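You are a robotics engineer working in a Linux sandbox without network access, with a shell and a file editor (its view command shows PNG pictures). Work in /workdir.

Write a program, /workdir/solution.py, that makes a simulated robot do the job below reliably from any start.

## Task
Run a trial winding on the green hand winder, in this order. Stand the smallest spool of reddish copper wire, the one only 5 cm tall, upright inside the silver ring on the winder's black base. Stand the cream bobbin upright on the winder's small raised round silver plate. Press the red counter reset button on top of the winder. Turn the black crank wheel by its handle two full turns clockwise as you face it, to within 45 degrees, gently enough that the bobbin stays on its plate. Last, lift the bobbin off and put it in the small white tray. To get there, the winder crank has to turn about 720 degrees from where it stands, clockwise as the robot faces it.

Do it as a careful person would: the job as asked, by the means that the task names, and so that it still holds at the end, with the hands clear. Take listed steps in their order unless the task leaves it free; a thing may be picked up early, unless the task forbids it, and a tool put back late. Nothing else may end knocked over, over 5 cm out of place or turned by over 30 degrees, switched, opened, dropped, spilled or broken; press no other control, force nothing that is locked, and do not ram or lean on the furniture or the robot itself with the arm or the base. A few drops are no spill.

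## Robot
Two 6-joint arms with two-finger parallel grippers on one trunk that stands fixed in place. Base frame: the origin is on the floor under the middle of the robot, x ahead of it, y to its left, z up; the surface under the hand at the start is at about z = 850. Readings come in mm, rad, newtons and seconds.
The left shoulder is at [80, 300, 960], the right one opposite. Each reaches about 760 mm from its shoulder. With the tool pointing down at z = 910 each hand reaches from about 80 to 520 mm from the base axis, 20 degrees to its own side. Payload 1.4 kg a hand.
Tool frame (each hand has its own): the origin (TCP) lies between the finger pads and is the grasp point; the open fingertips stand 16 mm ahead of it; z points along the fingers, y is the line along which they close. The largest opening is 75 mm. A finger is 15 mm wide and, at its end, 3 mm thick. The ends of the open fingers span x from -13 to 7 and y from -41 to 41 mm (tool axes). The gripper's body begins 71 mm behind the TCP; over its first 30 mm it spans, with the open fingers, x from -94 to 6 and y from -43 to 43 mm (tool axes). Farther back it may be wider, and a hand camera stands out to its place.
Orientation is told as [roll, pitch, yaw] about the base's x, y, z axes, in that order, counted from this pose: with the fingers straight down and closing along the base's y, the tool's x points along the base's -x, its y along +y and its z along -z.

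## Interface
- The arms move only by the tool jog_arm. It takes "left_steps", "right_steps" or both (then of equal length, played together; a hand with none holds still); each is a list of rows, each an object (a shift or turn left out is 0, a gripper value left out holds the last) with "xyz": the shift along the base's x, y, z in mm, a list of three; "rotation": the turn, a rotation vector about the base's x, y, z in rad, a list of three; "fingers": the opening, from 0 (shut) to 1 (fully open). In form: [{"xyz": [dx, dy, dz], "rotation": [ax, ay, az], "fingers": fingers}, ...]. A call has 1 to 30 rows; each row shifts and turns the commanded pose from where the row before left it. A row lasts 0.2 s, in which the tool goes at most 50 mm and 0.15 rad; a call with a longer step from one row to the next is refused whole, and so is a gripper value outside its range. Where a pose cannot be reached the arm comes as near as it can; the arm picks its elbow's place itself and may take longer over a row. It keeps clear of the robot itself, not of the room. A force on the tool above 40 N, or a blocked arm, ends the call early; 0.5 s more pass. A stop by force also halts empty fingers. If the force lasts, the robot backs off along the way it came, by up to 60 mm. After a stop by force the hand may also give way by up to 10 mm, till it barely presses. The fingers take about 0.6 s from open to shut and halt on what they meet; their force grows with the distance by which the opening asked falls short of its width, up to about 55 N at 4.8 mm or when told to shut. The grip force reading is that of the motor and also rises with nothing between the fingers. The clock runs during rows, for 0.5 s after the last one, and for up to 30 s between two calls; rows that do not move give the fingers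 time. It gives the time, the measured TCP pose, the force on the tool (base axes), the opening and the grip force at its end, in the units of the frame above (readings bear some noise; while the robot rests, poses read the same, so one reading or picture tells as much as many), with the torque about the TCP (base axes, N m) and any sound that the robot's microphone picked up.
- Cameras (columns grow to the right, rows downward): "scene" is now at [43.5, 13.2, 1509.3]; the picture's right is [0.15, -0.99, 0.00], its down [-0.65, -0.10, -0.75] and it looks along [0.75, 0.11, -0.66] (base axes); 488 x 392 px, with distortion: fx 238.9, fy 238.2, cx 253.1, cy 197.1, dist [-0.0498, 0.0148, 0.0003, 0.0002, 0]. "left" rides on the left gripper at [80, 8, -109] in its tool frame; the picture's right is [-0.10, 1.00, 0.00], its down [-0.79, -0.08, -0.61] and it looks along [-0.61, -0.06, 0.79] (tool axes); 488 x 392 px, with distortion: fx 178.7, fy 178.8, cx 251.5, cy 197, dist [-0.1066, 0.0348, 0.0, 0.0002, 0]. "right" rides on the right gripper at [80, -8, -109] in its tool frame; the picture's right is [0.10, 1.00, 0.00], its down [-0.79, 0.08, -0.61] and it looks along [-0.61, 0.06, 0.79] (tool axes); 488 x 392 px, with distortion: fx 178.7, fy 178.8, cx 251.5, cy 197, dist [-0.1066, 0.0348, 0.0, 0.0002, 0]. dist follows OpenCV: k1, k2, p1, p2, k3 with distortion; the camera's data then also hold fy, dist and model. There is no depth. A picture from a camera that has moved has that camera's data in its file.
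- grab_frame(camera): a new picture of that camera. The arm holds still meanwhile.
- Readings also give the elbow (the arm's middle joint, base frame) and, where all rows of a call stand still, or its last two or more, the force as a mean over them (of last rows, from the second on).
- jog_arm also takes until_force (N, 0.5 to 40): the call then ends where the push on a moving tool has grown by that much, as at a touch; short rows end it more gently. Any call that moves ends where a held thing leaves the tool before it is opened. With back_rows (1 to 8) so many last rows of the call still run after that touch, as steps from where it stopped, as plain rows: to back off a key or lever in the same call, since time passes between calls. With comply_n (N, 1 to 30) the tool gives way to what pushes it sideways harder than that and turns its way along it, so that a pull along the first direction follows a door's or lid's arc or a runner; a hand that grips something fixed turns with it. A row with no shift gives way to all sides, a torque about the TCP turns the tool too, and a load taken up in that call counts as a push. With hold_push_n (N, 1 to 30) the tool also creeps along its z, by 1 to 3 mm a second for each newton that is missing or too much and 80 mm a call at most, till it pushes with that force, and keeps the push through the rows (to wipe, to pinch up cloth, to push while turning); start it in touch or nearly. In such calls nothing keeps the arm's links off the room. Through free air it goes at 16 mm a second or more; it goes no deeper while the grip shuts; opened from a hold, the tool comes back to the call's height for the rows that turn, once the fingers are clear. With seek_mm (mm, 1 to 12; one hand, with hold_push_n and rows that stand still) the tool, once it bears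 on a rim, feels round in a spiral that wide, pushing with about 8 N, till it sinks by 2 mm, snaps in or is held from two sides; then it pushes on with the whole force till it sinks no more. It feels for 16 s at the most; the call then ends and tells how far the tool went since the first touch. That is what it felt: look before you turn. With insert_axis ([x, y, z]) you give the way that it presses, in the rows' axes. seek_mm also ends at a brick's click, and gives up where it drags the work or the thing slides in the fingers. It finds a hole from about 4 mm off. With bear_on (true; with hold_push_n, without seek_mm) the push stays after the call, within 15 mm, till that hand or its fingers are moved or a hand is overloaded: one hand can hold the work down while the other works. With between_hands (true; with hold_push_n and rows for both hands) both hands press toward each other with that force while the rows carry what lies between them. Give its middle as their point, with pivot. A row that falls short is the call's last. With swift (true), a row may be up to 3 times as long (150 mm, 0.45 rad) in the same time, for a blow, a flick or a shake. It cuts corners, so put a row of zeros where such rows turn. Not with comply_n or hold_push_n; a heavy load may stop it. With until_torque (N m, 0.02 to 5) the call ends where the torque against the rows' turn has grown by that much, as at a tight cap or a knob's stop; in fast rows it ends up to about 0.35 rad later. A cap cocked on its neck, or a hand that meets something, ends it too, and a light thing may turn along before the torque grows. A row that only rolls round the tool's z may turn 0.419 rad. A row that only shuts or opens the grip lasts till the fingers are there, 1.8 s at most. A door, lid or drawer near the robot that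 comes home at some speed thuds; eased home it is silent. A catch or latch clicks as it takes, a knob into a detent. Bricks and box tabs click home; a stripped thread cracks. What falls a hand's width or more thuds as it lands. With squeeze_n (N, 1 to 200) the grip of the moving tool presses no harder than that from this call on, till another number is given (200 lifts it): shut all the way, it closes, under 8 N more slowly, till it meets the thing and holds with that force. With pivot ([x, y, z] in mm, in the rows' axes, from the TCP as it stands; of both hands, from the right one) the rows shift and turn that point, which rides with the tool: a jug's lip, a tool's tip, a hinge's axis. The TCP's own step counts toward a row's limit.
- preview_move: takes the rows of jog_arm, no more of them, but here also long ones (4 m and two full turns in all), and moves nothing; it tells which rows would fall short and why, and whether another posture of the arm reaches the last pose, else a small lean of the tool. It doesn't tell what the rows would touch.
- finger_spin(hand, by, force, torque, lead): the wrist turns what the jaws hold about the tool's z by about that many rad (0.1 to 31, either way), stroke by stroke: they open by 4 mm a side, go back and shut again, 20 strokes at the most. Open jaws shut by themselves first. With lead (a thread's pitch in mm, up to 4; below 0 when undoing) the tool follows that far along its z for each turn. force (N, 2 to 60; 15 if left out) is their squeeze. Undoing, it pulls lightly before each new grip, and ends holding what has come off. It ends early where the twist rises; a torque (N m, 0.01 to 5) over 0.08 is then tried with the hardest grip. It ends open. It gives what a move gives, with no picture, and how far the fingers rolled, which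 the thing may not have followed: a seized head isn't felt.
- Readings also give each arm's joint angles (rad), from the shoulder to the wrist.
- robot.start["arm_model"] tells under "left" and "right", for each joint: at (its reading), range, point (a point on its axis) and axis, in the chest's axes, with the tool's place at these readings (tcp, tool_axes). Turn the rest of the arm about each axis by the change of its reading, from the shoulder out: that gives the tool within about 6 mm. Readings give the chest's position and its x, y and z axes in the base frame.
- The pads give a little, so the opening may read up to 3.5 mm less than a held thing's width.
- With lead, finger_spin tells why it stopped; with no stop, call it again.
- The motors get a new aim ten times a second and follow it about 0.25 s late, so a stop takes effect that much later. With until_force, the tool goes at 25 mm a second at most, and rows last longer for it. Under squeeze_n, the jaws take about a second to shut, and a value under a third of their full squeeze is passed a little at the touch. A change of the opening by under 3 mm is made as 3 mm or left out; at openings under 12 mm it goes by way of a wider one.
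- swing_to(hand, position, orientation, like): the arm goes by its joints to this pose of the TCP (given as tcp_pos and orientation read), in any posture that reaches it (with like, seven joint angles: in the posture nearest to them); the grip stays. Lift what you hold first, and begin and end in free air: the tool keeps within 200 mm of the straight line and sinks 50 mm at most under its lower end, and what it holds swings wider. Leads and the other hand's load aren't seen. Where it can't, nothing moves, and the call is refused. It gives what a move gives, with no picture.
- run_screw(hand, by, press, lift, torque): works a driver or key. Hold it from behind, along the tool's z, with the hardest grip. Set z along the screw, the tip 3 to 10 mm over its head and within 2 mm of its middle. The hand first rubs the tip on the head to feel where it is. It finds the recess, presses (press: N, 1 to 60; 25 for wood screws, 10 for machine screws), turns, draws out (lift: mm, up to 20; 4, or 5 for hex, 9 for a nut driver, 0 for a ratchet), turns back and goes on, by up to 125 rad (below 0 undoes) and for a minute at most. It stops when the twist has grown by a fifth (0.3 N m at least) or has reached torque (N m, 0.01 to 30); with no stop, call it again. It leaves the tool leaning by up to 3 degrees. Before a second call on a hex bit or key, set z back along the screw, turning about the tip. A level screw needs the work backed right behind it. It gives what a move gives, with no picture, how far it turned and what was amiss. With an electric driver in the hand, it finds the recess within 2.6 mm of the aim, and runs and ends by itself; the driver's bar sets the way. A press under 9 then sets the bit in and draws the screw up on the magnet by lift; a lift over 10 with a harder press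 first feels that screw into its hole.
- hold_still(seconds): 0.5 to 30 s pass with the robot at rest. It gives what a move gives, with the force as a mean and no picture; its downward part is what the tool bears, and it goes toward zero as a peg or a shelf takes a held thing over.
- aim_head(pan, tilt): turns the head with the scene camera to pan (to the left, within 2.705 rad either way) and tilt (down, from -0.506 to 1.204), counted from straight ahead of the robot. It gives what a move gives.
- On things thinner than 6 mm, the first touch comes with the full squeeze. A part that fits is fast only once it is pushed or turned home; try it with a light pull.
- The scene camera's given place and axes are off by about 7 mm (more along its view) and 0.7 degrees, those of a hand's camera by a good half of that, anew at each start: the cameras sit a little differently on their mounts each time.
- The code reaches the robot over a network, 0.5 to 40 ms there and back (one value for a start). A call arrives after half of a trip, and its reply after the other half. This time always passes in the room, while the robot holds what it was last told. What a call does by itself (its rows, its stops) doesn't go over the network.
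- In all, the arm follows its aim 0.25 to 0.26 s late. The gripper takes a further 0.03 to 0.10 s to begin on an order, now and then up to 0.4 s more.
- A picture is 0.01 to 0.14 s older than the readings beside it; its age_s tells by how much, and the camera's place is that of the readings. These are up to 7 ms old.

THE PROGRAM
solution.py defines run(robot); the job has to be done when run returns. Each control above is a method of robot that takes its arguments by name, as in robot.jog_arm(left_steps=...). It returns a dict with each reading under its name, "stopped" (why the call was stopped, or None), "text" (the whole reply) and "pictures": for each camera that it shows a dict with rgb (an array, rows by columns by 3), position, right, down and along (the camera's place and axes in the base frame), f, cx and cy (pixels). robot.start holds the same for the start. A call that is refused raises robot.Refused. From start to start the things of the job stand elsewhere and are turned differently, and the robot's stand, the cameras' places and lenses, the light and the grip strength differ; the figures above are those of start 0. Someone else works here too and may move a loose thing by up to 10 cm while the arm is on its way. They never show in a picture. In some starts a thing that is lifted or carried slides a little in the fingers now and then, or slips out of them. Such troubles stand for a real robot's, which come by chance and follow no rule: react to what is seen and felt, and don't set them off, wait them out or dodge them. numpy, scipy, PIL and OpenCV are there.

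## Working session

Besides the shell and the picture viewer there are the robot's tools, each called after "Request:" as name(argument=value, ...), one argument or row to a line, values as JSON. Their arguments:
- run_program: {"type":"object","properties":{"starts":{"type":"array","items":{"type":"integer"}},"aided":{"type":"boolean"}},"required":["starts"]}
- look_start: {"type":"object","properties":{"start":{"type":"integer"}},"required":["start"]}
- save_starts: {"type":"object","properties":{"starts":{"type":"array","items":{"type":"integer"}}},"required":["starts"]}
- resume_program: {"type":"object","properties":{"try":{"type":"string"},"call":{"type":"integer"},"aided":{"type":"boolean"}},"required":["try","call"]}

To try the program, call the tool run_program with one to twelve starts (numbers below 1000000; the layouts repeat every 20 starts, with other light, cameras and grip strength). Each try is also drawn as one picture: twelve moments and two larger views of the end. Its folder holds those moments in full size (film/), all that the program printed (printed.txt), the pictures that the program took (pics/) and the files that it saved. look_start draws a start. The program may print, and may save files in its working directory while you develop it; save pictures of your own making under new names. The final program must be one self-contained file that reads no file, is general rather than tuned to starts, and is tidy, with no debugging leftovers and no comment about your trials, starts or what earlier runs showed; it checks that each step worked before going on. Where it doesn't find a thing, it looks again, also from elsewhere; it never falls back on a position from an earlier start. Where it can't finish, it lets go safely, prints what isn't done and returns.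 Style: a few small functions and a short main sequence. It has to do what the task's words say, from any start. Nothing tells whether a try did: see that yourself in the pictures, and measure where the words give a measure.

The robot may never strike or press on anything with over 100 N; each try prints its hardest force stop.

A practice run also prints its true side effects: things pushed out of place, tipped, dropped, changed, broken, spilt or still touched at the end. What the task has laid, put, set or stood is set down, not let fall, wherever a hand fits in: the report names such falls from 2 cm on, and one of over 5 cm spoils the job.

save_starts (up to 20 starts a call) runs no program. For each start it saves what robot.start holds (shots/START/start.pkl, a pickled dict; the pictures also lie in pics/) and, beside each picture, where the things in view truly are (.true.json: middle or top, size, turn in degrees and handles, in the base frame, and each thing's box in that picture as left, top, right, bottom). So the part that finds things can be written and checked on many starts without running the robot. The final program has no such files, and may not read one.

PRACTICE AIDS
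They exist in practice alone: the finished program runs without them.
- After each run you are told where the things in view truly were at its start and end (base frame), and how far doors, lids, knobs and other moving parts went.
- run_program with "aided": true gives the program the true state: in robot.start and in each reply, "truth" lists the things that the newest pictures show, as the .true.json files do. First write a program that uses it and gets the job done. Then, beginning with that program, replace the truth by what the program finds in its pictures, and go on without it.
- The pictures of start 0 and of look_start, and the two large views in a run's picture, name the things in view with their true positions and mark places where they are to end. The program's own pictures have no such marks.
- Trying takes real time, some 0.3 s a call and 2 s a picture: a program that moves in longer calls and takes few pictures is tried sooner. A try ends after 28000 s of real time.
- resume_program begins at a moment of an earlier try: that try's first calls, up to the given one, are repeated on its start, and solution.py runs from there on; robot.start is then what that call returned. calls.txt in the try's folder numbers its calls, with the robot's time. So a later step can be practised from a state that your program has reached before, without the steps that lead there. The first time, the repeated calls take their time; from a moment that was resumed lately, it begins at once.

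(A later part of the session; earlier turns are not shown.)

```bash
cd /workdir; cat src/70_cell.py src/75_carry.py
```

```text
# ---------------------------------------------------------------- looking round

SEEN = 0.3      # the share of an outline that counts as seeing a thing
FOUND = {"spool": 0.3, "bobbin": 0.45, "tray": 0.48}     # the same, where it might be anywhere
GAZES = [(-0.1, 0.85), (0.3, 0.7), (-0.5, 0.75), (0.0, 1.1)]


def rest_pose(arm):
    return aimed((330, 490 * arm.outward, 1020), 35 * arm.outward, 20)


def is_parked(arm):
    return np.linalg.norm((rest_pose(arm) - arm.tool)[:3, 3]) < 50


class Cell:
    """The robot, and where it last saw the things on the bench."""

    def __init__(self, robot):
        self.robot, self.layout = robot, {}
        self.arms = [Arm(robot, "right"), Arm(robot, "left")]
        self.placed, self.unsure, self.done = set(), set(), set()
        self.crank, self.crank_end = 0.0, None

    def holder(self, name):
        return next((arm for arm in self.arms if arm.load and arm.load[0] == name), None)

    def park(self, arm):
        """Take a hand aside, out of the other's way and of the head camera's view."""
        if is_parked(arm):
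            return
        if self.layout:
            travel(arm, self.layout, rest_pose(arm), margin=40)
        else:
            arm.move(pose(100 * Z) @ arm.tool, rest_pose(arm))

    def ready(self, arm):
        """Make room for an arm and, at its first use, measure its errors in front of the winder."""
        for other in self.arms:
            if other is not arm:
                self.park(other)
        for place in ((-200, -130 + 110 * arm.outward, 225), (-240, -130 + 170 * arm.outward, 260),
                      (-170, -130 + 60 * arm.outward, 240)):
            if not arm.calibrated:
                spot, aim = apply(self.layout["winder"], [place, (60, -140, 0)])
                yaw = (heading(aim - spot) + arm.bearing(spot)) / 2
                travel(arm, self.layout, aimed(spot + 40 * Z, yaw, 74), margin=45)
                if arm.check_mount():
                    arm.move(aimed(spot, yaw, 58))
                    arm.look(self.layout, search=44, doubt=1.5)
                    arm.calibrated = arm.look(self.layout).score > SEEN
        if not arm.calibrated:
            raise Trouble(f"the {arm.side} hand's camera doesn't find its fingertips and the winder")

    def head_view(self, gaze):
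        """A head picture whose pose is corrected by the winder; None if that doesn't show."""
        self.robot.aim_head(pan=gaze[0], tilt=gaze[1])
        self.robot.hold_still(seconds=0.5)
        view = View(self.robot.grab_frame(camera="scene")["pictures"]["scene"])
        if not self.layout:
            frame = find_winder(view)
            if frame is None:
                return None
            self.layout.update(winder=frame, bench=frame, handle=frame, button=frame)
        view.hiding = [body for arm in self.arms for body in arm.links()]
        view.learn(bodies(self.layout) + view.hiding)
        motion, score, _ = fit(view, bodies(self.layout, "winder"), bodies(self.layout, but=["winder"]) + view.hiding,
                               freedoms(view.eye, 6, 0.7), 6)
        view.pose = inverse(motion) @ view.pose
        return view if score > 0.25 else None

    def hand_view(self, arm):
        view = arm.look(self.layout)
        view.hiding = arm.in_view()
        return view

    def close_views(self, name):
        """Views by the hands' cameras of the place where a thing was last seen."""
        centre = middle(name, self.layout[name])
        for (back, up, tilt), arm in itertools.product(((50, 105, 38), (90, 115, 56), (20, 190, 25)), self.arms):
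            tools = [aimed(centre + up * Z, yaw, tilt) for yaw in turns(arm, centre, 24)]
            tools = [pose(-back * unit(tool[:3, 2] * [1, 1, 0])) @ tool for tool in tools]
            tool = next((tool for tool in tools if feasible(arm, [tool], bodies(self.layout), 25, spare=0.2)), None)
            if tool is not None and not arm.load:
                self.ready(arm)
                travel(arm, self.layout, tool, margin=40)
                yield self.hand_view(arm)

    def views(self, names):
        """Views in which to look for things: the head's in several directions, then the hands'."""
        for gaze in GAZES:
            yield self.head_view(gaze)
        for name in names & set(self.layout):
            yield from self.close_views(name)
        for arm, shift in itertools.product(self.arms if self.layout else [], (0, 200)):
            self.ready(arm)
            spot = np.array([400, (300 - shift) * arm.outward, 1120])
            travel(arm, self.layout, aimed(spot, arm.bearing(spot), 15))
            yield self.hand_view(arm)

    def locate(self, view, name, within):
        """Look for a loose thing where it was, then within a distance of there; tells whether it shows."""
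        known, score = self.layout.get(name), 0.0
        if known is not None:
            frame, score = confirm(view, self.layout, name, known)
        if score < FOUND[name] + 0.1:
            frame, score = find(view, self.layout, name, within)
        if score < FOUND[name]:
            return False
        if known is None or np.linalg.norm(middle(name, frame) - middle(name, known)) > 12:
            self.layout[name] = frame
            if lean(frame) > 45:
                self.unsure.add(name)
        return True

    def survey(self):
        """With the hands out of the way, find the loose things that are neither held nor seen to be placed."""
        missing = {name for name in HEIGHTS if name not in self.placed and not self.holder(name)}
        for arm in self.arms:
            self.park(arm)
        for within in (300, np.inf):
            for view in self.views(missing):
                missing -= {name for name in HEIGHTS if name in missing and view and self.locate(view, name, within)}
                if not missing:
                    return
        raise Trouble("can't find the " + (" and the ".join(sorted(missing)) if self.layout else "winder"))

    def glance(self):
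        """Note loose things that have been moved, as far as the arms let the head camera see them."""
        view = self.head_view(GAZES[0])
        for name in HEIGHTS:
            if view and name not in self.placed and in_sight(view, self.layout, name):
                self.locate(view, name, 150)

    def inspect(self, name):
        """Settle from close by where a thing is, and whether it stands, leans or lies."""
        for view in self.close_views(name):
            frame, score = find(view, self.layout, name, 100)
            leaning, loose, length = refit(view, self.layout, name, frame, view.hiding, 8, 12, 14)
            if loose > score + 0.07 and length > 60:
                frame, score = leaning, loose
            if score > max(FOUND[name], 0.4):
                self.layout[name] = frame
                self.unsure.discard(name)
                return
        raise Trouble(f"can't see how the {name} stands")

    def see(self, arm, name):
        """Measure a thing with the hand's camera; gives its shift from where it was thought to be."""
        view = self.hand_view(arm)
        frame, score, length = refit(view, self.layout, name, self.layout[name], view.hiding, (9, 9, 5), (2, 2, 6), 14)
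        if score < SEEN or length < 60:
            self.placed.discard(name)
            self.unsure.add(name)
            self.locate(view, name, 150)
            raise Trouble(f"the {name} is not where it was")
        shift, self.layout[name] = middle(name, frame) - middle(name, self.layout[name]), frame
        return shift

    def see_load(self, arm):
        """Measure how the load sits in the fingers: it may have slid, or swung about the pads."""
        name, grasp = arm.load
        view, best = arm.look(self.layout), SEEN
        if arm.gap < EMPTY_GAP:
            raise Trouble(f"the {name} has slipped out")
        for swing in (0, -30, 30, -60, 60):
            if best < 0.45:
                guess = arm.tool @ pose(PINCH, swing * Y) @ pose(-PINCH) @ grasp
                frame, score, _ = refit(view, self.layout, name, guess, arm.in_view()[:1], 7, 14, 14)
                if score > best + 0.1 * bool(swing):
                    best, arm.load = score, (name, inverse(arm.tool) @ frame)


# ---------------------------------------------------------------- carrying

SQUEEZE = {"spool": 30, "bobbin": 12}
SLACK = {"ring": 9, "plate": 1.5, "tray": 5, "bench": 9}    # mm by which a load may be off as it goes down


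def seat(layout, name, where):
    """Where the middle of a thing's underside belongs; on the bench, that is a free spot in easy reach."""
    if where == "tray":
        return apply(layout["tray"], TRAY_FLOOR * Z)
    if where != "bench":
        return apply(layout["winder"], RING if where == "ring" else PLATE)
    spots = np.array([(x, y, BENCH) for x in (430, 470, 510) for y in range(-320, 161, 40)], float)
    room = np.min([part.distance(apply(inverse(frame), spots + 20 * Z))
                   for parts, frame in bodies(layout, but=[name, "bench"]) for part in parts], axis=0)
    return spots[np.argmax(np.minimum(room, 110) - 0.1 * np.abs(spots[:, 1] + 60))]


def is_seated(layout, name, where):
    if where == "tray":
        return (np.abs(apply(inverse(layout["tray"]), middle(name, layout[name]))) < [50, 35, 45]).all()
    offset = middle(name, layout[name]) - seat(layout, name, where) - HEIGHTS[name] / 2 * Z
    return lean(layout[name]) < 4 and np.linalg.norm(offset[:2]) < (22 if where == "ring" else 8) and abs(offset[2]) < 5


def choose_grasp(cell, name, where):
    """The better hand and its grasp, for the seat or else for a halt on the bench."""
    for halt in (where, "bench"):
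        bound, best = 50, None
        for arm in cell.arms:
            effort = 4 * (not arm.calibrated)
            cost, tool = plan_grasp(arm, cell.layout, name, seat(cell.layout, name, halt), bound - effort)
            if tool is not None:
                bound, best = cost + effort, (arm, tool)
        if best:
            return best
    raise Trouble(f"no hand can take the {name}")


def approach(cell, name, where):
    """Bring a hand near a thing, till all is seen to stay put; gives the arm and its grasp."""
    layout = cell.layout
    for _ in range(5):
        if name in cell.unsure:
            cell.inspect(name)
        arm, tool = choose_grasp(cell, name, where)
        calibrated, before = arm.calibrated, dict(layout)
        cell.ready(arm)
        if calibrated:
            travel(arm, layout, way_out(tool)[-1])
            cell.glance()
            if all(layout[thing] is before[thing] for thing in before):
                return arm, tool
    raise Trouble(f"the things round the {name} don't stay put")


def pick(cell, name, where):
    """Take a thing by the rim of its upper flange and lift it; gives the arm that holds it."""
    arm, tool = approach(cell, name, where)
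    for height in (22, 0, 0):
        shift = cell.see(arm, name)
        if np.linalg.norm(shift) > 20:
            raise Trouble(f"the {name} has moved")
        tool = pose(shift) @ tool
        arm.settle(pose(height * Z) @ tool, 2.5, 4)
    arm.grip(0, squeeze_n=SQUEEZE[name])
    if not 45 < arm.gap < 60:
        raise Trouble(f"the fingers missed the {name}")
    arm.load = name, standing(name, arm.tool, cell.layout.pop(name))
    tool = arm.tool
    arm.jog([arm.sag / 4] * 4)
    arm.settle(pose(35 * Z) @ tool, 15, 15, step=8)
    return arm


def bring(cell, arm, where):
    """Carry the load till it hangs just over its seat, or over the bench if this hold can't reach that.

    Gives the seat, and the tool pose at which the load touches down on it.
    """
    layout, name, plan = cell.layout, arm.load[0], None
    cell.see_load(arm)
    for height in (35, 15, 12):
        if plan is None or abs(lean(arm.tool @ arm.load[1]) - plan[0]) > 8:
            _, plan = plan_set_down(arm, layout, name, arm.load[1], seat(layout, name, where), np.inf)
        if plan is None and where == "bench":
            raise Trouble(f"the {name} can't be set down from this hold")
        if plan is None:
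            return bring(cell, arm, "bench")
        tool = set_down_pose(arm.load[1], seat(layout, name, where), *plan[1:])
        if height > 20:
            travel(arm, layout, pose(height * Z) @ tool, margin=40)
            if where == "tray":
                cell.see(arm, "tray")
        else:
            arm.settle(pose(height * Z) @ tool, SLACK[where], 5 + 1.5 * SLACK[where])
        cell.see_load(arm)
    spot = seat(layout, name, where)
    return spot, set_down_pose(arm.load[1], spot, *plan[1:])


def set_down(cell, arm, where):
    """Lower the load on its seat till it rests, let it go, draw the hand away and see how it stands."""
    spot, tool = bring(cell, arm, where)
    name, free = arm.load[0], arm.lead
    for _ in range(3):
        arm.move(pose(-4 * Z) @ tool, step=3)
        if (arm.tool - tool)[2, 3] < 2:
            break
    arm.relax(free - arm.sag / 2)
    arm.grip(arm.gap + 9)
    arm.load, cell.layout[name] = None, pose(spot)
    arm.grip(FULL_GAP)
    arm.move(*way_out(arm.tool), step=8)
    cell.see(arm, name)


def deliver(cell, name, where):
    """See to it that a thing stands on its seat."""
    for moves_left in (3, 2, 1, 0):
        if name in cell.unsure:
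            cell.inspect(name)
        if not cell.holder(name) and is_seated(cell.layout, name, where):
            cell.placed.add(name)
            return
        if moves_left:
            cell.placed.discard(name)
            set_down(cell, cell.holder(name) or pick(cell, name, where), where)
    raise Trouble(f"the {name} doesn't come to stand on the {where}")
```

```bash
cd /workdir; grep -n "tray\|Trouble\|==" runs/024_start36/log.txt | head -60; cat src/40_find.py
```

```text
2:[5 12s]    find tray 0.46 lean 0
3:[5 12s]    locate tray False
9:[8 17s]    find tray 0.54 lean 0
10:[8 17s]    locate tray True [448.7 518.3 867.5] lean 0 err [ 64.4 393.9   0.5] tilt 0 (n8)
11:[8 17s] == deliver spool ring
12:[8 17s] == pick spool ring
17:[21 39s]    find tray 0.49 lean 0
18:[21 39s]    locate tray True [448.7 518.3 867.5] lean 0 err [ 64.4 393.9   0.5] tilt 0 (n21)
26:[32 51s] == set_down right ring
37:[50 75s] == deliver bobbin plate
38:[50 75s] == pick bobbin plate
40:[54 90s]    find tray 0.50 lean 0
41:[54 90s]    locate tray True [448.7 518.3 867.5] lean 0 err [ 64.4 393.9   0.5] tilt 0 (n54)
48:[65 103s] == set_down right plate
59:[83 126s] == press_button
72:[123 183s] == read_crank
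77:[131 202s] == wind 719.5326991594591
93:[218 384s] == read_crank
98:[225 401s] == deliver bobbin tray
99:[225 401s] == pick bobbin tray
107:[244 441s] == set_down left tray
111:[250 459s]    find tray 0.24 lean 0
112:[250 459s]    locate tray False
113:[250 459s]    see tray 0.13 522 shift None lean 1.6 err [ 61.4 392.5  -8.8] tilt 0 (n250)
114:[250 459s] !! Trouble: the tray is not where it was
115:[250 459s] == free_hands
117:[256 474s]    find tray 0.54 lean 0
118:[256 474s]    locate tray True [448.7 518.3 867.5] lean 0 err [ 64.4 393.9   0.5] tilt 0 (n256)
119:[256 474s] == deliver spool ring
120:[256 474s] == deliver bobbin tray
121:[256 474s] == set_down left tray
125:[262 484s]    find tray 0.23 lean 0
126:[262 484s]    locate tray False
127:[262 484s]    see tray 0.14 465 shift None lean 0.2 err [ 63.3 394.2   0.6] tilt 0 (n262)
128:[262 484s] !! Trouble: the tray is not where it was
129:[262 484s] == free_hands
131:[268 499s]    find tray 0.53 lean 0
132:[268 499s]    locate tray True [448.7 518.3 867.5] lean 0 err [ 64.4 393.9   0.5] tilt 0 (n268)
133:[268 499s] == deliver spool ring
134:[268 499s] == deliver bobbin tray
135:[268 499s] == set_down left tray
139:[274 509s]    find tray 0.22 lean 0
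140:[274 509s]    locate tray False
141:[274 509s]    see tray 0.15 480 shift None lean 0.4 err [ 62.4 394.2   1.3] tilt 0 (n274)
142:[274 509s] !! Trouble: the tray is not where it was
143:[274 509s] == free_hands
145:[280 524s]    find tray 0.53 lean 0
146:[280 524s]    locate tray True [448.7 518.3 867.5] lean 0 err [ 64.4 393.9   0.5] tilt 0 (n280)
147:[280 524s] == deliver spool ring
148:[280 524s] == deliver bobbin tray
149:[280 524s] == set_down left tray
153:[285 532s]    find tray 0.23 lean 0
154:[285 532s]    locate tray False
155:[285 532s]    see tray 0.13 470 shift None lean 0.3 err [ 63.3 392.8   0.3] tilt 0 (n285)
156:[285 532s] !! Trouble: the tray is not where it was
157:[285 532s] == free_hands
159:[291 547s]    find tray 0.53 lean 0
160:[291 547s]    locate tray True [448.7 518.3 867.5] lean 0 err [ 64.4 393.9   0.5] tilt 0 (n291)
161:[291 547s] == deliver spool ring
162:[291 547s] == deliver bobbin tray
# ---------------------------------------------------------------- finding things

def bodies(layout, *names, but=()):
    """(parts, pose) of the named things of the layout, or of all but some."""
    return [(MODELS[name], layout[name]) for name in names or layout if name not in but]


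def flat(frame, height):
    """The upright pose at this height that is nearest to frame."""
    return pose((*frame[:2, 3], height), heading(frame[:, 0]) * Z)


def patches(view, colour, height, radii):
    """Places, taken at this height, of the patches of a colour whose half width lies within radii."""
    red, green, blue = np.moveaxis(cv2.GaussianBlur(view.rgb, (0, 0), 0.7), 2, 0)
    high, low = np.maximum(red, np.maximum(green, blue)), np.minimum(red, np.minimum(green, blue))
    mask = {"green": (green > 1.06 * red + 1) & (green > 1.05 * blue + 1) & (green > 25) & (green < 190),
            "red": red > 1.25 * (green + blue) + 15,
            "pale": (low > 0.77 * high) & (high > 90)}[colour]
    inside = cv2.GaussianBlur(cv2.distanceTransform(mask.astype(np.uint8), cv2.DIST_L2, 5), (0, 0), 1.0)
    rows, columns = np.nonzero((inside > 0.8) & (inside == cv2.dilate(inside, np.ones((9, 9)))))
    if not len(rows):
        return []
    places = view.at_height(np.c_[columns, rows], height)
    radius = inside[rows, columns] * np.linalg.norm(places - view.eye, axis=1) / view.focal[0]
    keep = (radius > radii[0]) & (radius < radii[1]) & (np.abs(places[:, :2] - [520, 0]) < [280, 700]).all(1)
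    return places[keep][np.argsort(-radius[keep])][:14]


def find_winder(view):
    """The winder's pose from a head picture, or None."""
    best, best_score = None, 0.33
    for place, yaw in itertools.product(patches(view, "green", BENCH + 185, (20, 120))[:4], (0, -15, 15)):
        frame = pose((*place[:2], BENCH), yaw * Z) @ pose((-70, 0, 0))
        for search in (16, 6):
            motion, score, _ = fit(view, [(WINDER, frame)], [(BENCH_TOP, frame)],
                                   freedoms(frame[:3, 3], (25, 25, 6), (1, 1, 8)), search)
            frame = flat(motion @ frame, BENCH)
        if score > best_score:
            best, best_score = frame, score
        if best_score > 0.5:
            break
    return best


def rest_height(layout, place, name):
    """The height of what lies under this place."""
    winder, tray = apply(inverse(layout["winder"]), place), layout.get("tray")
    if name == "tray":
        return BENCH
    if tray is not None and (np.abs(apply(inverse(tray), place)[:2]) < [63, 48]).all():
        return BENCH + TRAY_FLOOR
    if np.linalg.norm((winder - PLATE)[:2]) < 30:
        return BENCH + PLATE[2]
    if np.linalg.norm((winder - RING)[:2]) < 55:
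        return BENCH + RING[2]
    return 2000 - cast(np.r_[place[:2], 2000], -Z[None], [(WINDER[:3], layout["winder"])])[0].clip(0, 2000 - BENCH)[0]


def middle(name, frame):
    return apply(frame, HEIGHTS[name] / 2 * Z)


def lean(frame):
    """Degrees between a thing's axis and the vertical."""
    return np.degrees(np.arccos(min(abs(frame[2, 2]), 1.0)))


def refit(view, layout, name, frame, others, shift, turn, search):
    """Pose, score and outline length of a loose thing, fitted from a guess."""
    others, free = bodies(layout, but=[name]) + others, freedoms(middle(name, frame), shift, turn)
    motion, score, length = fit(view, [(MODELS[name], frame)], others, free, search)
    if name == "bobbin":
        wound = fit(view, [(WOUND_BOBBIN, frame)], others, free, search)
        if wound[1] > 0.77 * score:     # the bare core's edges also match copper, but not the other way round
            motion, score, length = wound
    return motion @ frame, score, length


def resting(layout, name, place, yaw, lying):
    """The pose of a thing that stands, or lies on its side, with its middle over place."""
    frame = pose((*place[:2], rest_height(layout, place, name)), yaw * Z)
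    return frame @ pose((-HEIGHTS[name] / 2, 0, FLANGE_RADIUS), 90 * Y) if lying else frame


def guesses(view, layout, name):
    """Poses in which the thing might stand, from the patches of its colour."""
    colour, level, radii = {"spool": ("red", 25, (3, 26)), "bobbin": ("pale", 40, (7, 34)),
                            "tray": ("pale", 15, (22, 75))}[name]
    for place in patches(view, colour, BENCH + level, radii):
        for _ in range(2):
            place = view.at_height(view.project(place[None]), rest_height(layout, place, name) + level)[0]
        if name == "spool":
            place = place + 15 * unit((place - view.eye) * [1, 1, 0])
        for yaw in range(0, 180, 30) if name == "tray" else (0,):
            yield resting(layout, name, place, yaw, False)


def confirm(view, layout, name, frame):
    """The pose near frame in which a loose thing may rest, and how well it shows there."""
    centre, lying = middle(name, frame), lean(frame) > 45
    frame = resting(layout, name, centre, heading(frame[:, 2 if lying else 0]), lying)
    size = view.focal[0] / np.linalg.norm(centre - view.eye)
    frame, score, length = refit(view, layout, name, frame, view.hiding, (15, 15, 1),
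                                 (0.3, 0.3, 15 if lying or name == "tray" else 0), min(round(22 * size), 30))
    return frame, score * min(1.0, length / (size * (350 if name == "tray" else 130)))


def find(view, layout, name, within):
    """The best pose of a loose thing, standing or lying, within a distance of where it was, and its score."""
    frames, known = list(guesses(view, layout, name)), layout.get(name)
    if known is not None:
        known = resting(layout, name, middle(name, known), heading(known[:, 0]), False)
        frames = [known] + [frame for frame in frames if np.linalg.norm((frame - known)[:2, 3]) < within]
    found = sorted((confirm(view, layout, name, frame) for frame in frames), key=lambda pair: -pair[1])
    for (frame, _), yaw in itertools.product(found[:2 * (name != "tray")], range(0, 180, 30)):
        frame, score = confirm(view, layout, name, resting(layout, name, middle(name, frame), yaw, True))
        found.append((frame, 0.92 * score))
    return max(found, key=lambda pair: pair[1], default=(None, 0.0))


def in_sight(view, layout, name):
    """Whether the arms leave most of a thing free to be seen."""
    corners = np.concatenate([apply(layout[name], part.ends[:, 0]) for part in MODELS[name]])
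    return np.isinf(cast(view.eye, unit(corners - view.eye), view.hiding)[0]).mean() > 0.7
```

```bash
cd /workdir; cat src/10_head.py src/20_models.py src/30_view.py
```

```text
"""Run a trial winding on the green hand winder.

Things are found by fitting the outlines of simple solid models to the pictures. The head camera
gives the layout; a hand's own camera guides each grasp and set-down, because the arms' readings
are a few degrees off. Lengths are in mm, poses are 4 x 4 matrices in the base frame.
"""
import copy
import itertools

import cv2
import numpy as np
from scipy.ndimage import gaussian_filter1d, map_coordinates
from scipy.spatial import ConvexHull
from scipy.spatial.transform import Rotation

X, Y, Z = np.eye(3)
BENCH = 850.0


# ---------------------------------------------------------------- poses

def pose(place=(0, 0, 0), turn=(0, 0, 0)):
    """The pose with this place and this rotation vector (degrees)."""
    result = np.eye(4)
    result[:3, :3] = Rotation.from_rotvec(np.radians(np.asarray(turn, float))).as_matrix()
    result[:3, 3] = place
    return result


def apply(frame, points):
    return np.asarray(points, float) @ frame[:3, :3].T + frame[:3, 3]


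def inverse(frame):
    return np.linalg.inv(frame)


def turn_of(frame):
    return np.degrees(Rotation.from_matrix(frame[:3, :3]).as_rotvec())


def heading(vector):
    """Degrees from x to the vector, as seen from above."""
    return np.degrees(np.arctan2(vector[1], vector[0]))


def unit(vectors):
    return vectors / np.maximum(np.linalg.norm(vectors, axis=-1, keepdims=True), 1e-9)


# ---------------------------------------------------------------- models

COLOURS = {"wall": (195, 195, 195), "wood": (160, 118, 68), "green": (68, 82, 68),
           "black": (33, 33, 34), "floor": (85, 80, 78), "silver": (145, 145, 145), "cream": (245, 237, 213),
           "red": (110, 43, 36), "copper": (140, 62, 36), "white": (205, 205, 201), "hidden": (0, 0, 0)}
SIDE_LIGHT = 0.6    # the brightness of an upright face, as a share of a level one's
LIGHT_DOUBT = 0.3   # the share by which shadows and lamps may change a brightness


class Solid:
    """A convex, evenly coloured part, given by its corners."""

    def __init__(self, colour, corners):
        hull = ConvexHull(np.array(corners, float))
        self.colour = list(COLOURS).index(colour)
        self.planes, face = np.unique(hull.equations.round(6) + 0.0, axis=0, return_inverse=True)
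        edges = [(np.delete(hull.simplices[i], k), (face[i], face[j]))
                 for i, row in enumerate(hull.neighbors) for k, j in enumerate(row)
                 if i < j and face[i] != face[j]]
        self.ends = hull.points[np.array([edge[0] for edge in edges])]
        self.faces = np.array([edge[1] for edge in edges])
        self.middle = hull.points.mean(0)

    def outline(self, eye):
        """End points of the edges that bound the part as seen from eye."""
        facing = self.planes[:, :3] @ eye + self.planes[:, 3] > 0
        return self.ends[facing[self.faces[:, 0]] != facing[self.faces[:, 1]]]

    def depth(self, eye, rays):
        """How far each ray from eye goes till it meets the part, and the normal of the face that it meets."""
        slope = rays @ self.planes[:, :3].T
        reach = -(self.planes[:, :3] @ eye + self.planes[:, 3]) / np.where(slope == 0, 1e-12, slope)
        enter = np.where(slope < 0, reach, 0)
        face, enter = enter.argmax(1), enter.max(1)
        leave = np.where(slope >= 0, reach, np.inf).min(1)
        return np.where(enter < leave, enter, np.inf), self.planes[face, :3]

    def distance(self, points):
        """A lower bound of each point's distance from the part; below 0 inside."""
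        return (points @ self.planes[:, :3].T + self.planes[:, 3]).max(-1)


def box(colour, xs, ys, zs, bevel=0.0):
    """A box; the bevel takes off its upright and upper edges."""
    corners = np.array(list(itertools.product(xs, ys, zs)), float)
    inward = bevel * np.sign(corners.mean(0) - corners)
    inward[:, 2] = np.minimum(inward[:, 2], 0)
    return Solid(colour, np.vstack([corners + inward * (1 - axis) for axis in (X, Y, Z)]))


def rod(colour, start, end, radius, sides=32):
    axis = unit(np.subtract(end, start, dtype=float))
    across = unit(np.cross(axis, Y))
    angles = np.linspace(0, 2 * np.pi, sides, endpoint=False)[:, None]
    circle = radius * (np.cos(angles) * across + np.sin(angles) * np.cross(axis, across))
    return Solid(colour, np.vstack([circle + start, circle + end]))


def disc(colour, radius, low, high, at=(0, 0)):
    return rod(colour, (*at[:2], low), (*at[:2], high), radius)


def hoop(colour, radii, low, high, at):
    """A flat ring, as a list of convex pieces."""
    return [Solid(colour, [(at[0] + radius * np.cos(angle), at[1] + radius * np.sin(angle), z)
                           for radius in radii for z in (low, high) for angle in np.radians(first + np.arange(0, 37, 12))])
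            for first in range(0, 360, 36)]


# The winder's frame lies on the bench under the middle of the housing's front, x to the back.
RING, PLATE, BUTTON = np.array([90, -335, 12.0]), np.array([80, -170, 62.0]), np.array([50, -55, 201.0])
HUB, CRANK_RADIUS, HANDLE_RADIUS = np.array([0, 0, 95.0]), 55.0, 9.0
WINDER = [box("black", (-9, 189), (-419, 99), (0, 12)),
          box("green", (0, 160), (-90, 90), (12, 190), bevel=12),
          box("green", (35, 127), (-220, -85), (12, 50), bevel=5),
          disc("silver", 38, 53.5, 62, PLATE), *hoop("silver", (34, 38), 62, 66, PLATE),
          disc("silver", 64, 23, 24, RING), disc("black", 55, 12, 24.1, RING),
          rod("black", HUB - 29.5 * X, HUB - 18 * X, 67),
          disc("hidden", 6, 12, 135, (150, -245))]
HANDLE = [rod("black", HUB - CRANK_RADIUS * Y - 94 * X, HUB - CRANK_RADIUS * Y - 29 * X, HANDLE_RADIUS, 16)]
BENCH_TOP = [box("wood", (-320, 435), (-1500, 620), (-30, 0)),
             box("floor", (-2000, 435), (-3000, 3000), (-BENCH - 10, -BENCH))]

# Loose things have their frame in the middle of their underside.
FLANGE_RADIUS, TRAY_FLOOR = 27.5, 8.0
HEIGHTS = {"tray": 35.0, "spool": 50.0, "bobbin": 44.0}
WEIGHTS = {"spool": 5.0, "bobbin": 0.0}     # N, as far as the arm feels them
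MODELS = {
    "winder": WINDER, "handle": HANDLE, "bench": BENCH_TOP, "button": [disc("red", 7.5, 185, 201, BUTTON)],
    "spool": [disc("black", 27.5, 0, 6), disc("red", 24, 6, 44), disc("black", 27.5, 44, 50)],
    "bobbin": [disc("cream", 27.5, 0, 4), disc("cream", 15, 4, 40), disc("cream", 27.5, 40, 44)],
    "tray": [box("white", (-72, 72), (-57, 57), (0, TRAY_FLOOR))]
    + [box("white", (63 * side, 72 * side), (-57, 57), (0, 35)) for side in (-1, 1)]
    + [box("white", (-72, 72), (48 * side, 57 * side), (0, 35)) for side in (-1, 1)]}
WOUND_BOBBIN = MODELS["bobbin"][::2] + [disc("copper", 17.3, 4, 40)]


def hand_model(gap):
    """What a hand hides of its own camera's picture, in the tool frame."""
    finger = [(-14, -2, 19), (11, -2, 19), (-14, 5, 19), (11, 5, 19), (17, -2, -75), (17, 30, -75),
              (17, 30, -55), (-90, -2, -75), (-90, 30, -75)]
    return ([box("hidden", (-97, 20), (-50, 50), (-200, -62))]
            + [Solid("hidden", (np.array(finger) + gap / 2 * Y) * [1, side, 1]) for side in (-1, 1)])


# ---------------------------------------------------------------- pictures

def features(rgb):
    """Brightness and two colour differences."""
    return np.asarray(rgb, np.float32) @ np.array([[1 / 3, 2, 1], [1 / 3, -2, 1], [1 / 3, 0, -2]], np.float32)


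def balanced(rgb):
    """The picture with its pale grey areas made neutral and of the wall's brightness."""
    rgb = rgb.astype(np.float32)
    high, low = rgb.max(2), rgb.min(2)
    pale = rgb[(low > 0.72 * high) & (high > 110) & (high < 252)]
    if len(pale) < 500:
        return rgb
    grey = np.median(pale, axis=0)
    gains = 1 + (grey.mean() / grey - 1) * np.clip((255 - low[..., None]) / 30, 0, 1)
    return rgb * gains.astype(np.float32) * np.float32(np.sqrt(COLOURS["wall"][0] / grey.mean()))


class View:
    """A picture with its camera."""

    def __init__(self, picture):
        self.rgb = balanced(picture["rgb"])
        self.image = cv2.GaussianBlur(features(self.rgb), (0, 0), 0.5)
        left, _, right = np.linalg.svd(np.array([picture[k] for k in ("right", "down", "along")]).T)
        self.pose = pose(picture["position"])
        self.pose[:3, :3] = left @ right
        self.focal = np.array([picture["f"], picture.get("fy", picture["f"])])
        self.centre = np.array([picture["cx"], picture["cy"]])
        self.dist = np.array(picture.get("dist", np.zeros(5)), float)
        self.shades, self.hiding = features(list(COLOURS.values())), []

    @property
    def eye(self):
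        return self.pose[:3, 3]

    def project(self, points):
        local = (points - self.eye) @ self.pose[:3, :3]
        flat = local[..., :2] / np.maximum(local[..., 2:], 1.0)
        square = np.minimum((flat ** 2).sum(-1, keepdims=True), 9.0)
        k1, k2, p1, p2, k3 = self.dist
        skew = np.array([p2, p1])
        gain = 1 + square * (k1 + square * (k2 + square * k3)) + 2 * (flat @ skew)[..., None]
        return (flat * gain + square * skew) * self.focal + self.centre

    def rays(self, pixels):
        flat = ((np.asarray(pixels, float) - self.centre) / self.focal).reshape(-1, 1, 2)
        flat = cv2.undistortPointsIter(flat, np.eye(3), self.dist, None, None, (3, 30, 1e-7))[:, 0]
        return unit(np.c_[flat, np.ones(len(flat))]) @ self.pose[:3, :3].T

    def at_height(self, pixels, height):
        rays = self.rays(pixels)
        return self.eye + rays * ((height - self.eye[2]) / np.minimum(rays[:, 2:], -1e-3))

    def shows(self, pixels, margin=3):
        return ((pixels > margin) & (pixels < np.array(self.rgb.shape[1::-1]) - 1 - margin)).all(-1)

    def sample(self, pixels):
        where = [pixels[..., 1], pixels[..., 0]]
        return np.stack([map_coordinates(self.image[..., c], where, order=1, mode="nearest")
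                         for c in range(3)], -1)

    def learn(self, scene):
        """Take the colours of the large surfaces from the picture, and light the small ones like the bench."""
        pixels = np.mgrid[4:self.rgb.shape[1]:10, 4:self.rgb.shape[0]:10].reshape(2, -1).T
        _, colours, light = cast(self.eye, self.rays(pixels), scene)
        seen = self.sample(pixels) / light
        large = {colour: np.median(seen[colours == colour], axis=0) for colour in range(4)
                 if (colours == colour).sum() > 25}
        self.shades *= np.clip(large.get(1, self.shades[1])[0] / self.shades[1, 0], 0.6, 1.3)
        for colour, shade in large.items():
            self.shades[colour] = (3 * shade + self.shades[colour]) / 4


def cast(eye, rays, bodies):
    """Distance, colour number and lighting of what each ray meets first; bodies are (parts, pose) pairs."""
    nearest, colour, light = np.full(len(rays), np.inf), np.zeros(len(rays), int), np.ones((len(rays), 3))
    for parts, frame in bodies:
        local_eye, local_rays = apply(inverse(frame), eye), rays @ frame[:3, :3]
        for part in parts:
            depth, normals = part.depth(local_eye, local_rays)
            met = depth < nearest
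            nearest[met], colour[met] = depth[met], part.colour
            light[met, 0] = SIDE_LIGHT + (1 - SIDE_LIGHT) * np.maximum(normals[met] @ frame[2, :3], 0)
    return nearest, colour, light


def outline(view, bodies, others, spacing=2.5):
    """The visible outlines of bodies.

    Gives points, outward steps of one pixel, and the change of colour inward with the doubt about its brightness.
    """
    ends, middles = [], []
    for parts, frame in bodies:
        for part in parts:
            ends.append(apply(frame, part.outline(apply(inverse(frame), view.eye))))
            middles.append(np.tile(apply(frame, part.middle), (len(ends[-1]), 1)))
    ends, middles = np.concatenate(ends), np.concatenate(middles)
    sights = unit(ends - view.eye)
    run = np.r_[0, np.cumsum(np.linalg.norm(sights[:, 0] - sights[:, 1], axis=1) * view.focal[0] + 1e-6)]
    edge, share = np.divmod(np.interp(np.arange(0.5, run[-1], spacing), run, np.arange(len(run))), 1)
    edge = edge.astype(int)
    along = ends[edge, 1] - ends[edge, 0]
    points = ends[edge, 0] + share[:, None] * along
    distance = np.linalg.norm(points - view.eye, axis=1)
    out = unit(np.cross(points - view.eye, along))
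    out *= (np.sign(((points - middles[edge]) * out).sum(1)) * distance / view.focal[0])[:, None]
    scene = bodies + others
    depth, inner, inner_light = cast(view.eye, unit(points - 0.2 * out - view.eye), scene)
    _, outer, outer_light = cast(view.eye, unit(points + 1.2 * out - view.eye), scene)
    hidden = list(COLOURS).index("hidden")
    keep = ((depth > distance - 6) & (inner != outer) & (inner != hidden) & (outer != hidden)
            & ((points - view.eye) @ view.pose[:3, 2] > 20) & view.shows(view.project(points)))
    inner, outer = (view.shades[inner] * inner_light)[keep], (view.shades[outer] * outer_light)[keep]
    return points[keep], out[keep], np.c_[inner - outer, LIGHT_DOUBT * np.maximum(inner, outer)[:, 0]]


def likeness(step, expected):
    """How well (0 to 1) a change of colour across an edge matches the expected one, and its size that way."""
    expected, doubt = expected[..., :3], expected[..., 3:] * X
    expected = expected + np.clip(step - expected, -doubt, doubt)
    size = np.linalg.norm(expected, axis=-1) + 1e-6
    along = (step * expected).sum(-1) / size
    aligned = np.clip(along / (np.linalg.norm(step, axis=-1) + 6), 0, 1)
    return aligned ** 2 * np.tanh(np.maximum(along, 0) / (0.3 * size + 8)), along


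def edge_offsets(view, pixels, normals, expected, reach):
    """For each outline point: how far along its normal the picture's edge lies, and how clear it is."""
    offsets = np.arange(-reach - 1, reach + 1.1, 0.5)
    profile = view.sample(pixels[:, None] + offsets[:, None] * normals[:, None])
    step = -5 * gaussian_filter1d(profile, 1.2, axis=1, order=1, mode="nearest")
    match, strength = likeness(step, expected[:, None])
    peak = (strength[:, 1:-1] >= strength[:, :-2]) & (strength[:, 1:-1] > strength[:, 2:])
    merit = peak * match[:, 1:-1] / (1 + (offsets[1:-1] / (reach + 1)) ** 2)
    rows, best = np.arange(len(pixels)), merit.argmax(1) + 1
    before, top, after = (strength[rows, best + k] for k in (-1, 0, 1))
    fine = np.clip(0.5 * (after - before) / np.maximum(2 * top - before - after, 1e-6), -0.5, 0.5)
    return offsets[best] + 0.5 * fine, merit[rows, best - 1]


def freedoms(centre, shift, turn):
    """Ways in which a body may be off, as twists of the likely size: shifts (mm), turns about centre (degrees)."""
    shifts = [np.r_[size * axis, 0, 0, 0] for size, axis in zip(np.broadcast_to(shift, 3), (X, Y, Z))]
    turns = [np.r_[np.cross(centre, size * axis), size * axis]
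             for size, axis in zip(np.radians(np.broadcast_to(turn, 3)), (X, Y, Z))]
    return np.array(shifts + turns)


def twisted(twist):
    """The rigid motion that a twist (shift of the origin, rotation vector in rad) generates."""
    shift, turn = twist[:3], twist[3:]
    return pose(shift + np.cross(turn, shift) / 2 + np.cross(turn, np.cross(turn, shift)) / 6, np.degrees(turn))


def best_shift(view, pixels, normals, expected, reach):
    """The shift of the whole outline in the picture, up to reach pixels, that fits best."""
    span = np.arange(-reach, reach + 1, 2.0)
    shifts = np.array([s for s in itertools.product(span, span) if np.hypot(*s) <= reach + 1])
    few = slice(None, None, 1 + len(pixels) // 150)
    spots = pixels[few] + shifts[:, None]
    step = view.sample(spots - 2 * normals[few]) - view.sample(spots + 2 * normals[few])
    merit = likeness(step, expected[few])[0].mean(1) * (1 - 0.15 * (shifts ** 2).sum(1) / reach ** 2)
    return shifts[merit.argmax()]


def fit(view, bodies, others, free, search=0, reaches=(7, 5, 4, 3, 2, 2, 1.5)):
    """Move bodies within the freedoms till their outlines lie on the picture's edges.

    Gives the motion, the share of the outline that was found (0 to 1) and its length in pixels.
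    """
    amounts, score, length = np.zeros(len(free)), 0.0, 0.0
    for reach in ((0,) if search else ()) + tuple(reaches):
        motion = twisted(amounts @ free)
        points, out, expected = outline(view, [(parts, motion @ frame) for parts, frame in bodies], others)
        if len(points) < 8:
            return np.eye(4), 0.0, 0.0
        pixels = view.project(points)
        along = unit(view.project(points + 0.2 * np.cross(unit(points - view.eye), out)) - pixels)
        normals = along[:, ::-1] * [1, -1]
        normals *= np.sign(((view.project(points + out) - pixels) * normals).sum(1))[:, None]
        if reach:
            offset, clear = edge_offsets(view, pixels, normals, expected, reach)
        else:
            offset, clear = normals @ best_shift(view, pixels, normals, expected, search), np.ones(len(pixels))
        slope = np.array([((view.project(points + 0.01 * (way[:3] + np.cross(way[3:], points))) - pixels)
                           * normals).sum(1) * 100 for way in free]).T
        change, tolerance = np.zeros(len(free)), 0.35 * (reach or search)
        for _ in range(4):
            weight = clear / (1 + ((offset - slope @ change) / tolerance) ** 2) / (4 * tolerance ** 2)
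            change = np.linalg.solve(slope.T * weight @ slope + np.eye(len(free)), slope.T * weight @ offset - amounts)
        amounts += change
        score = float(np.mean(clear * np.exp(-0.5 * (offset - slope @ change) ** 2)))
        length = 2.5 * len(points)
    return twisted(amounts @ free), score, length
```

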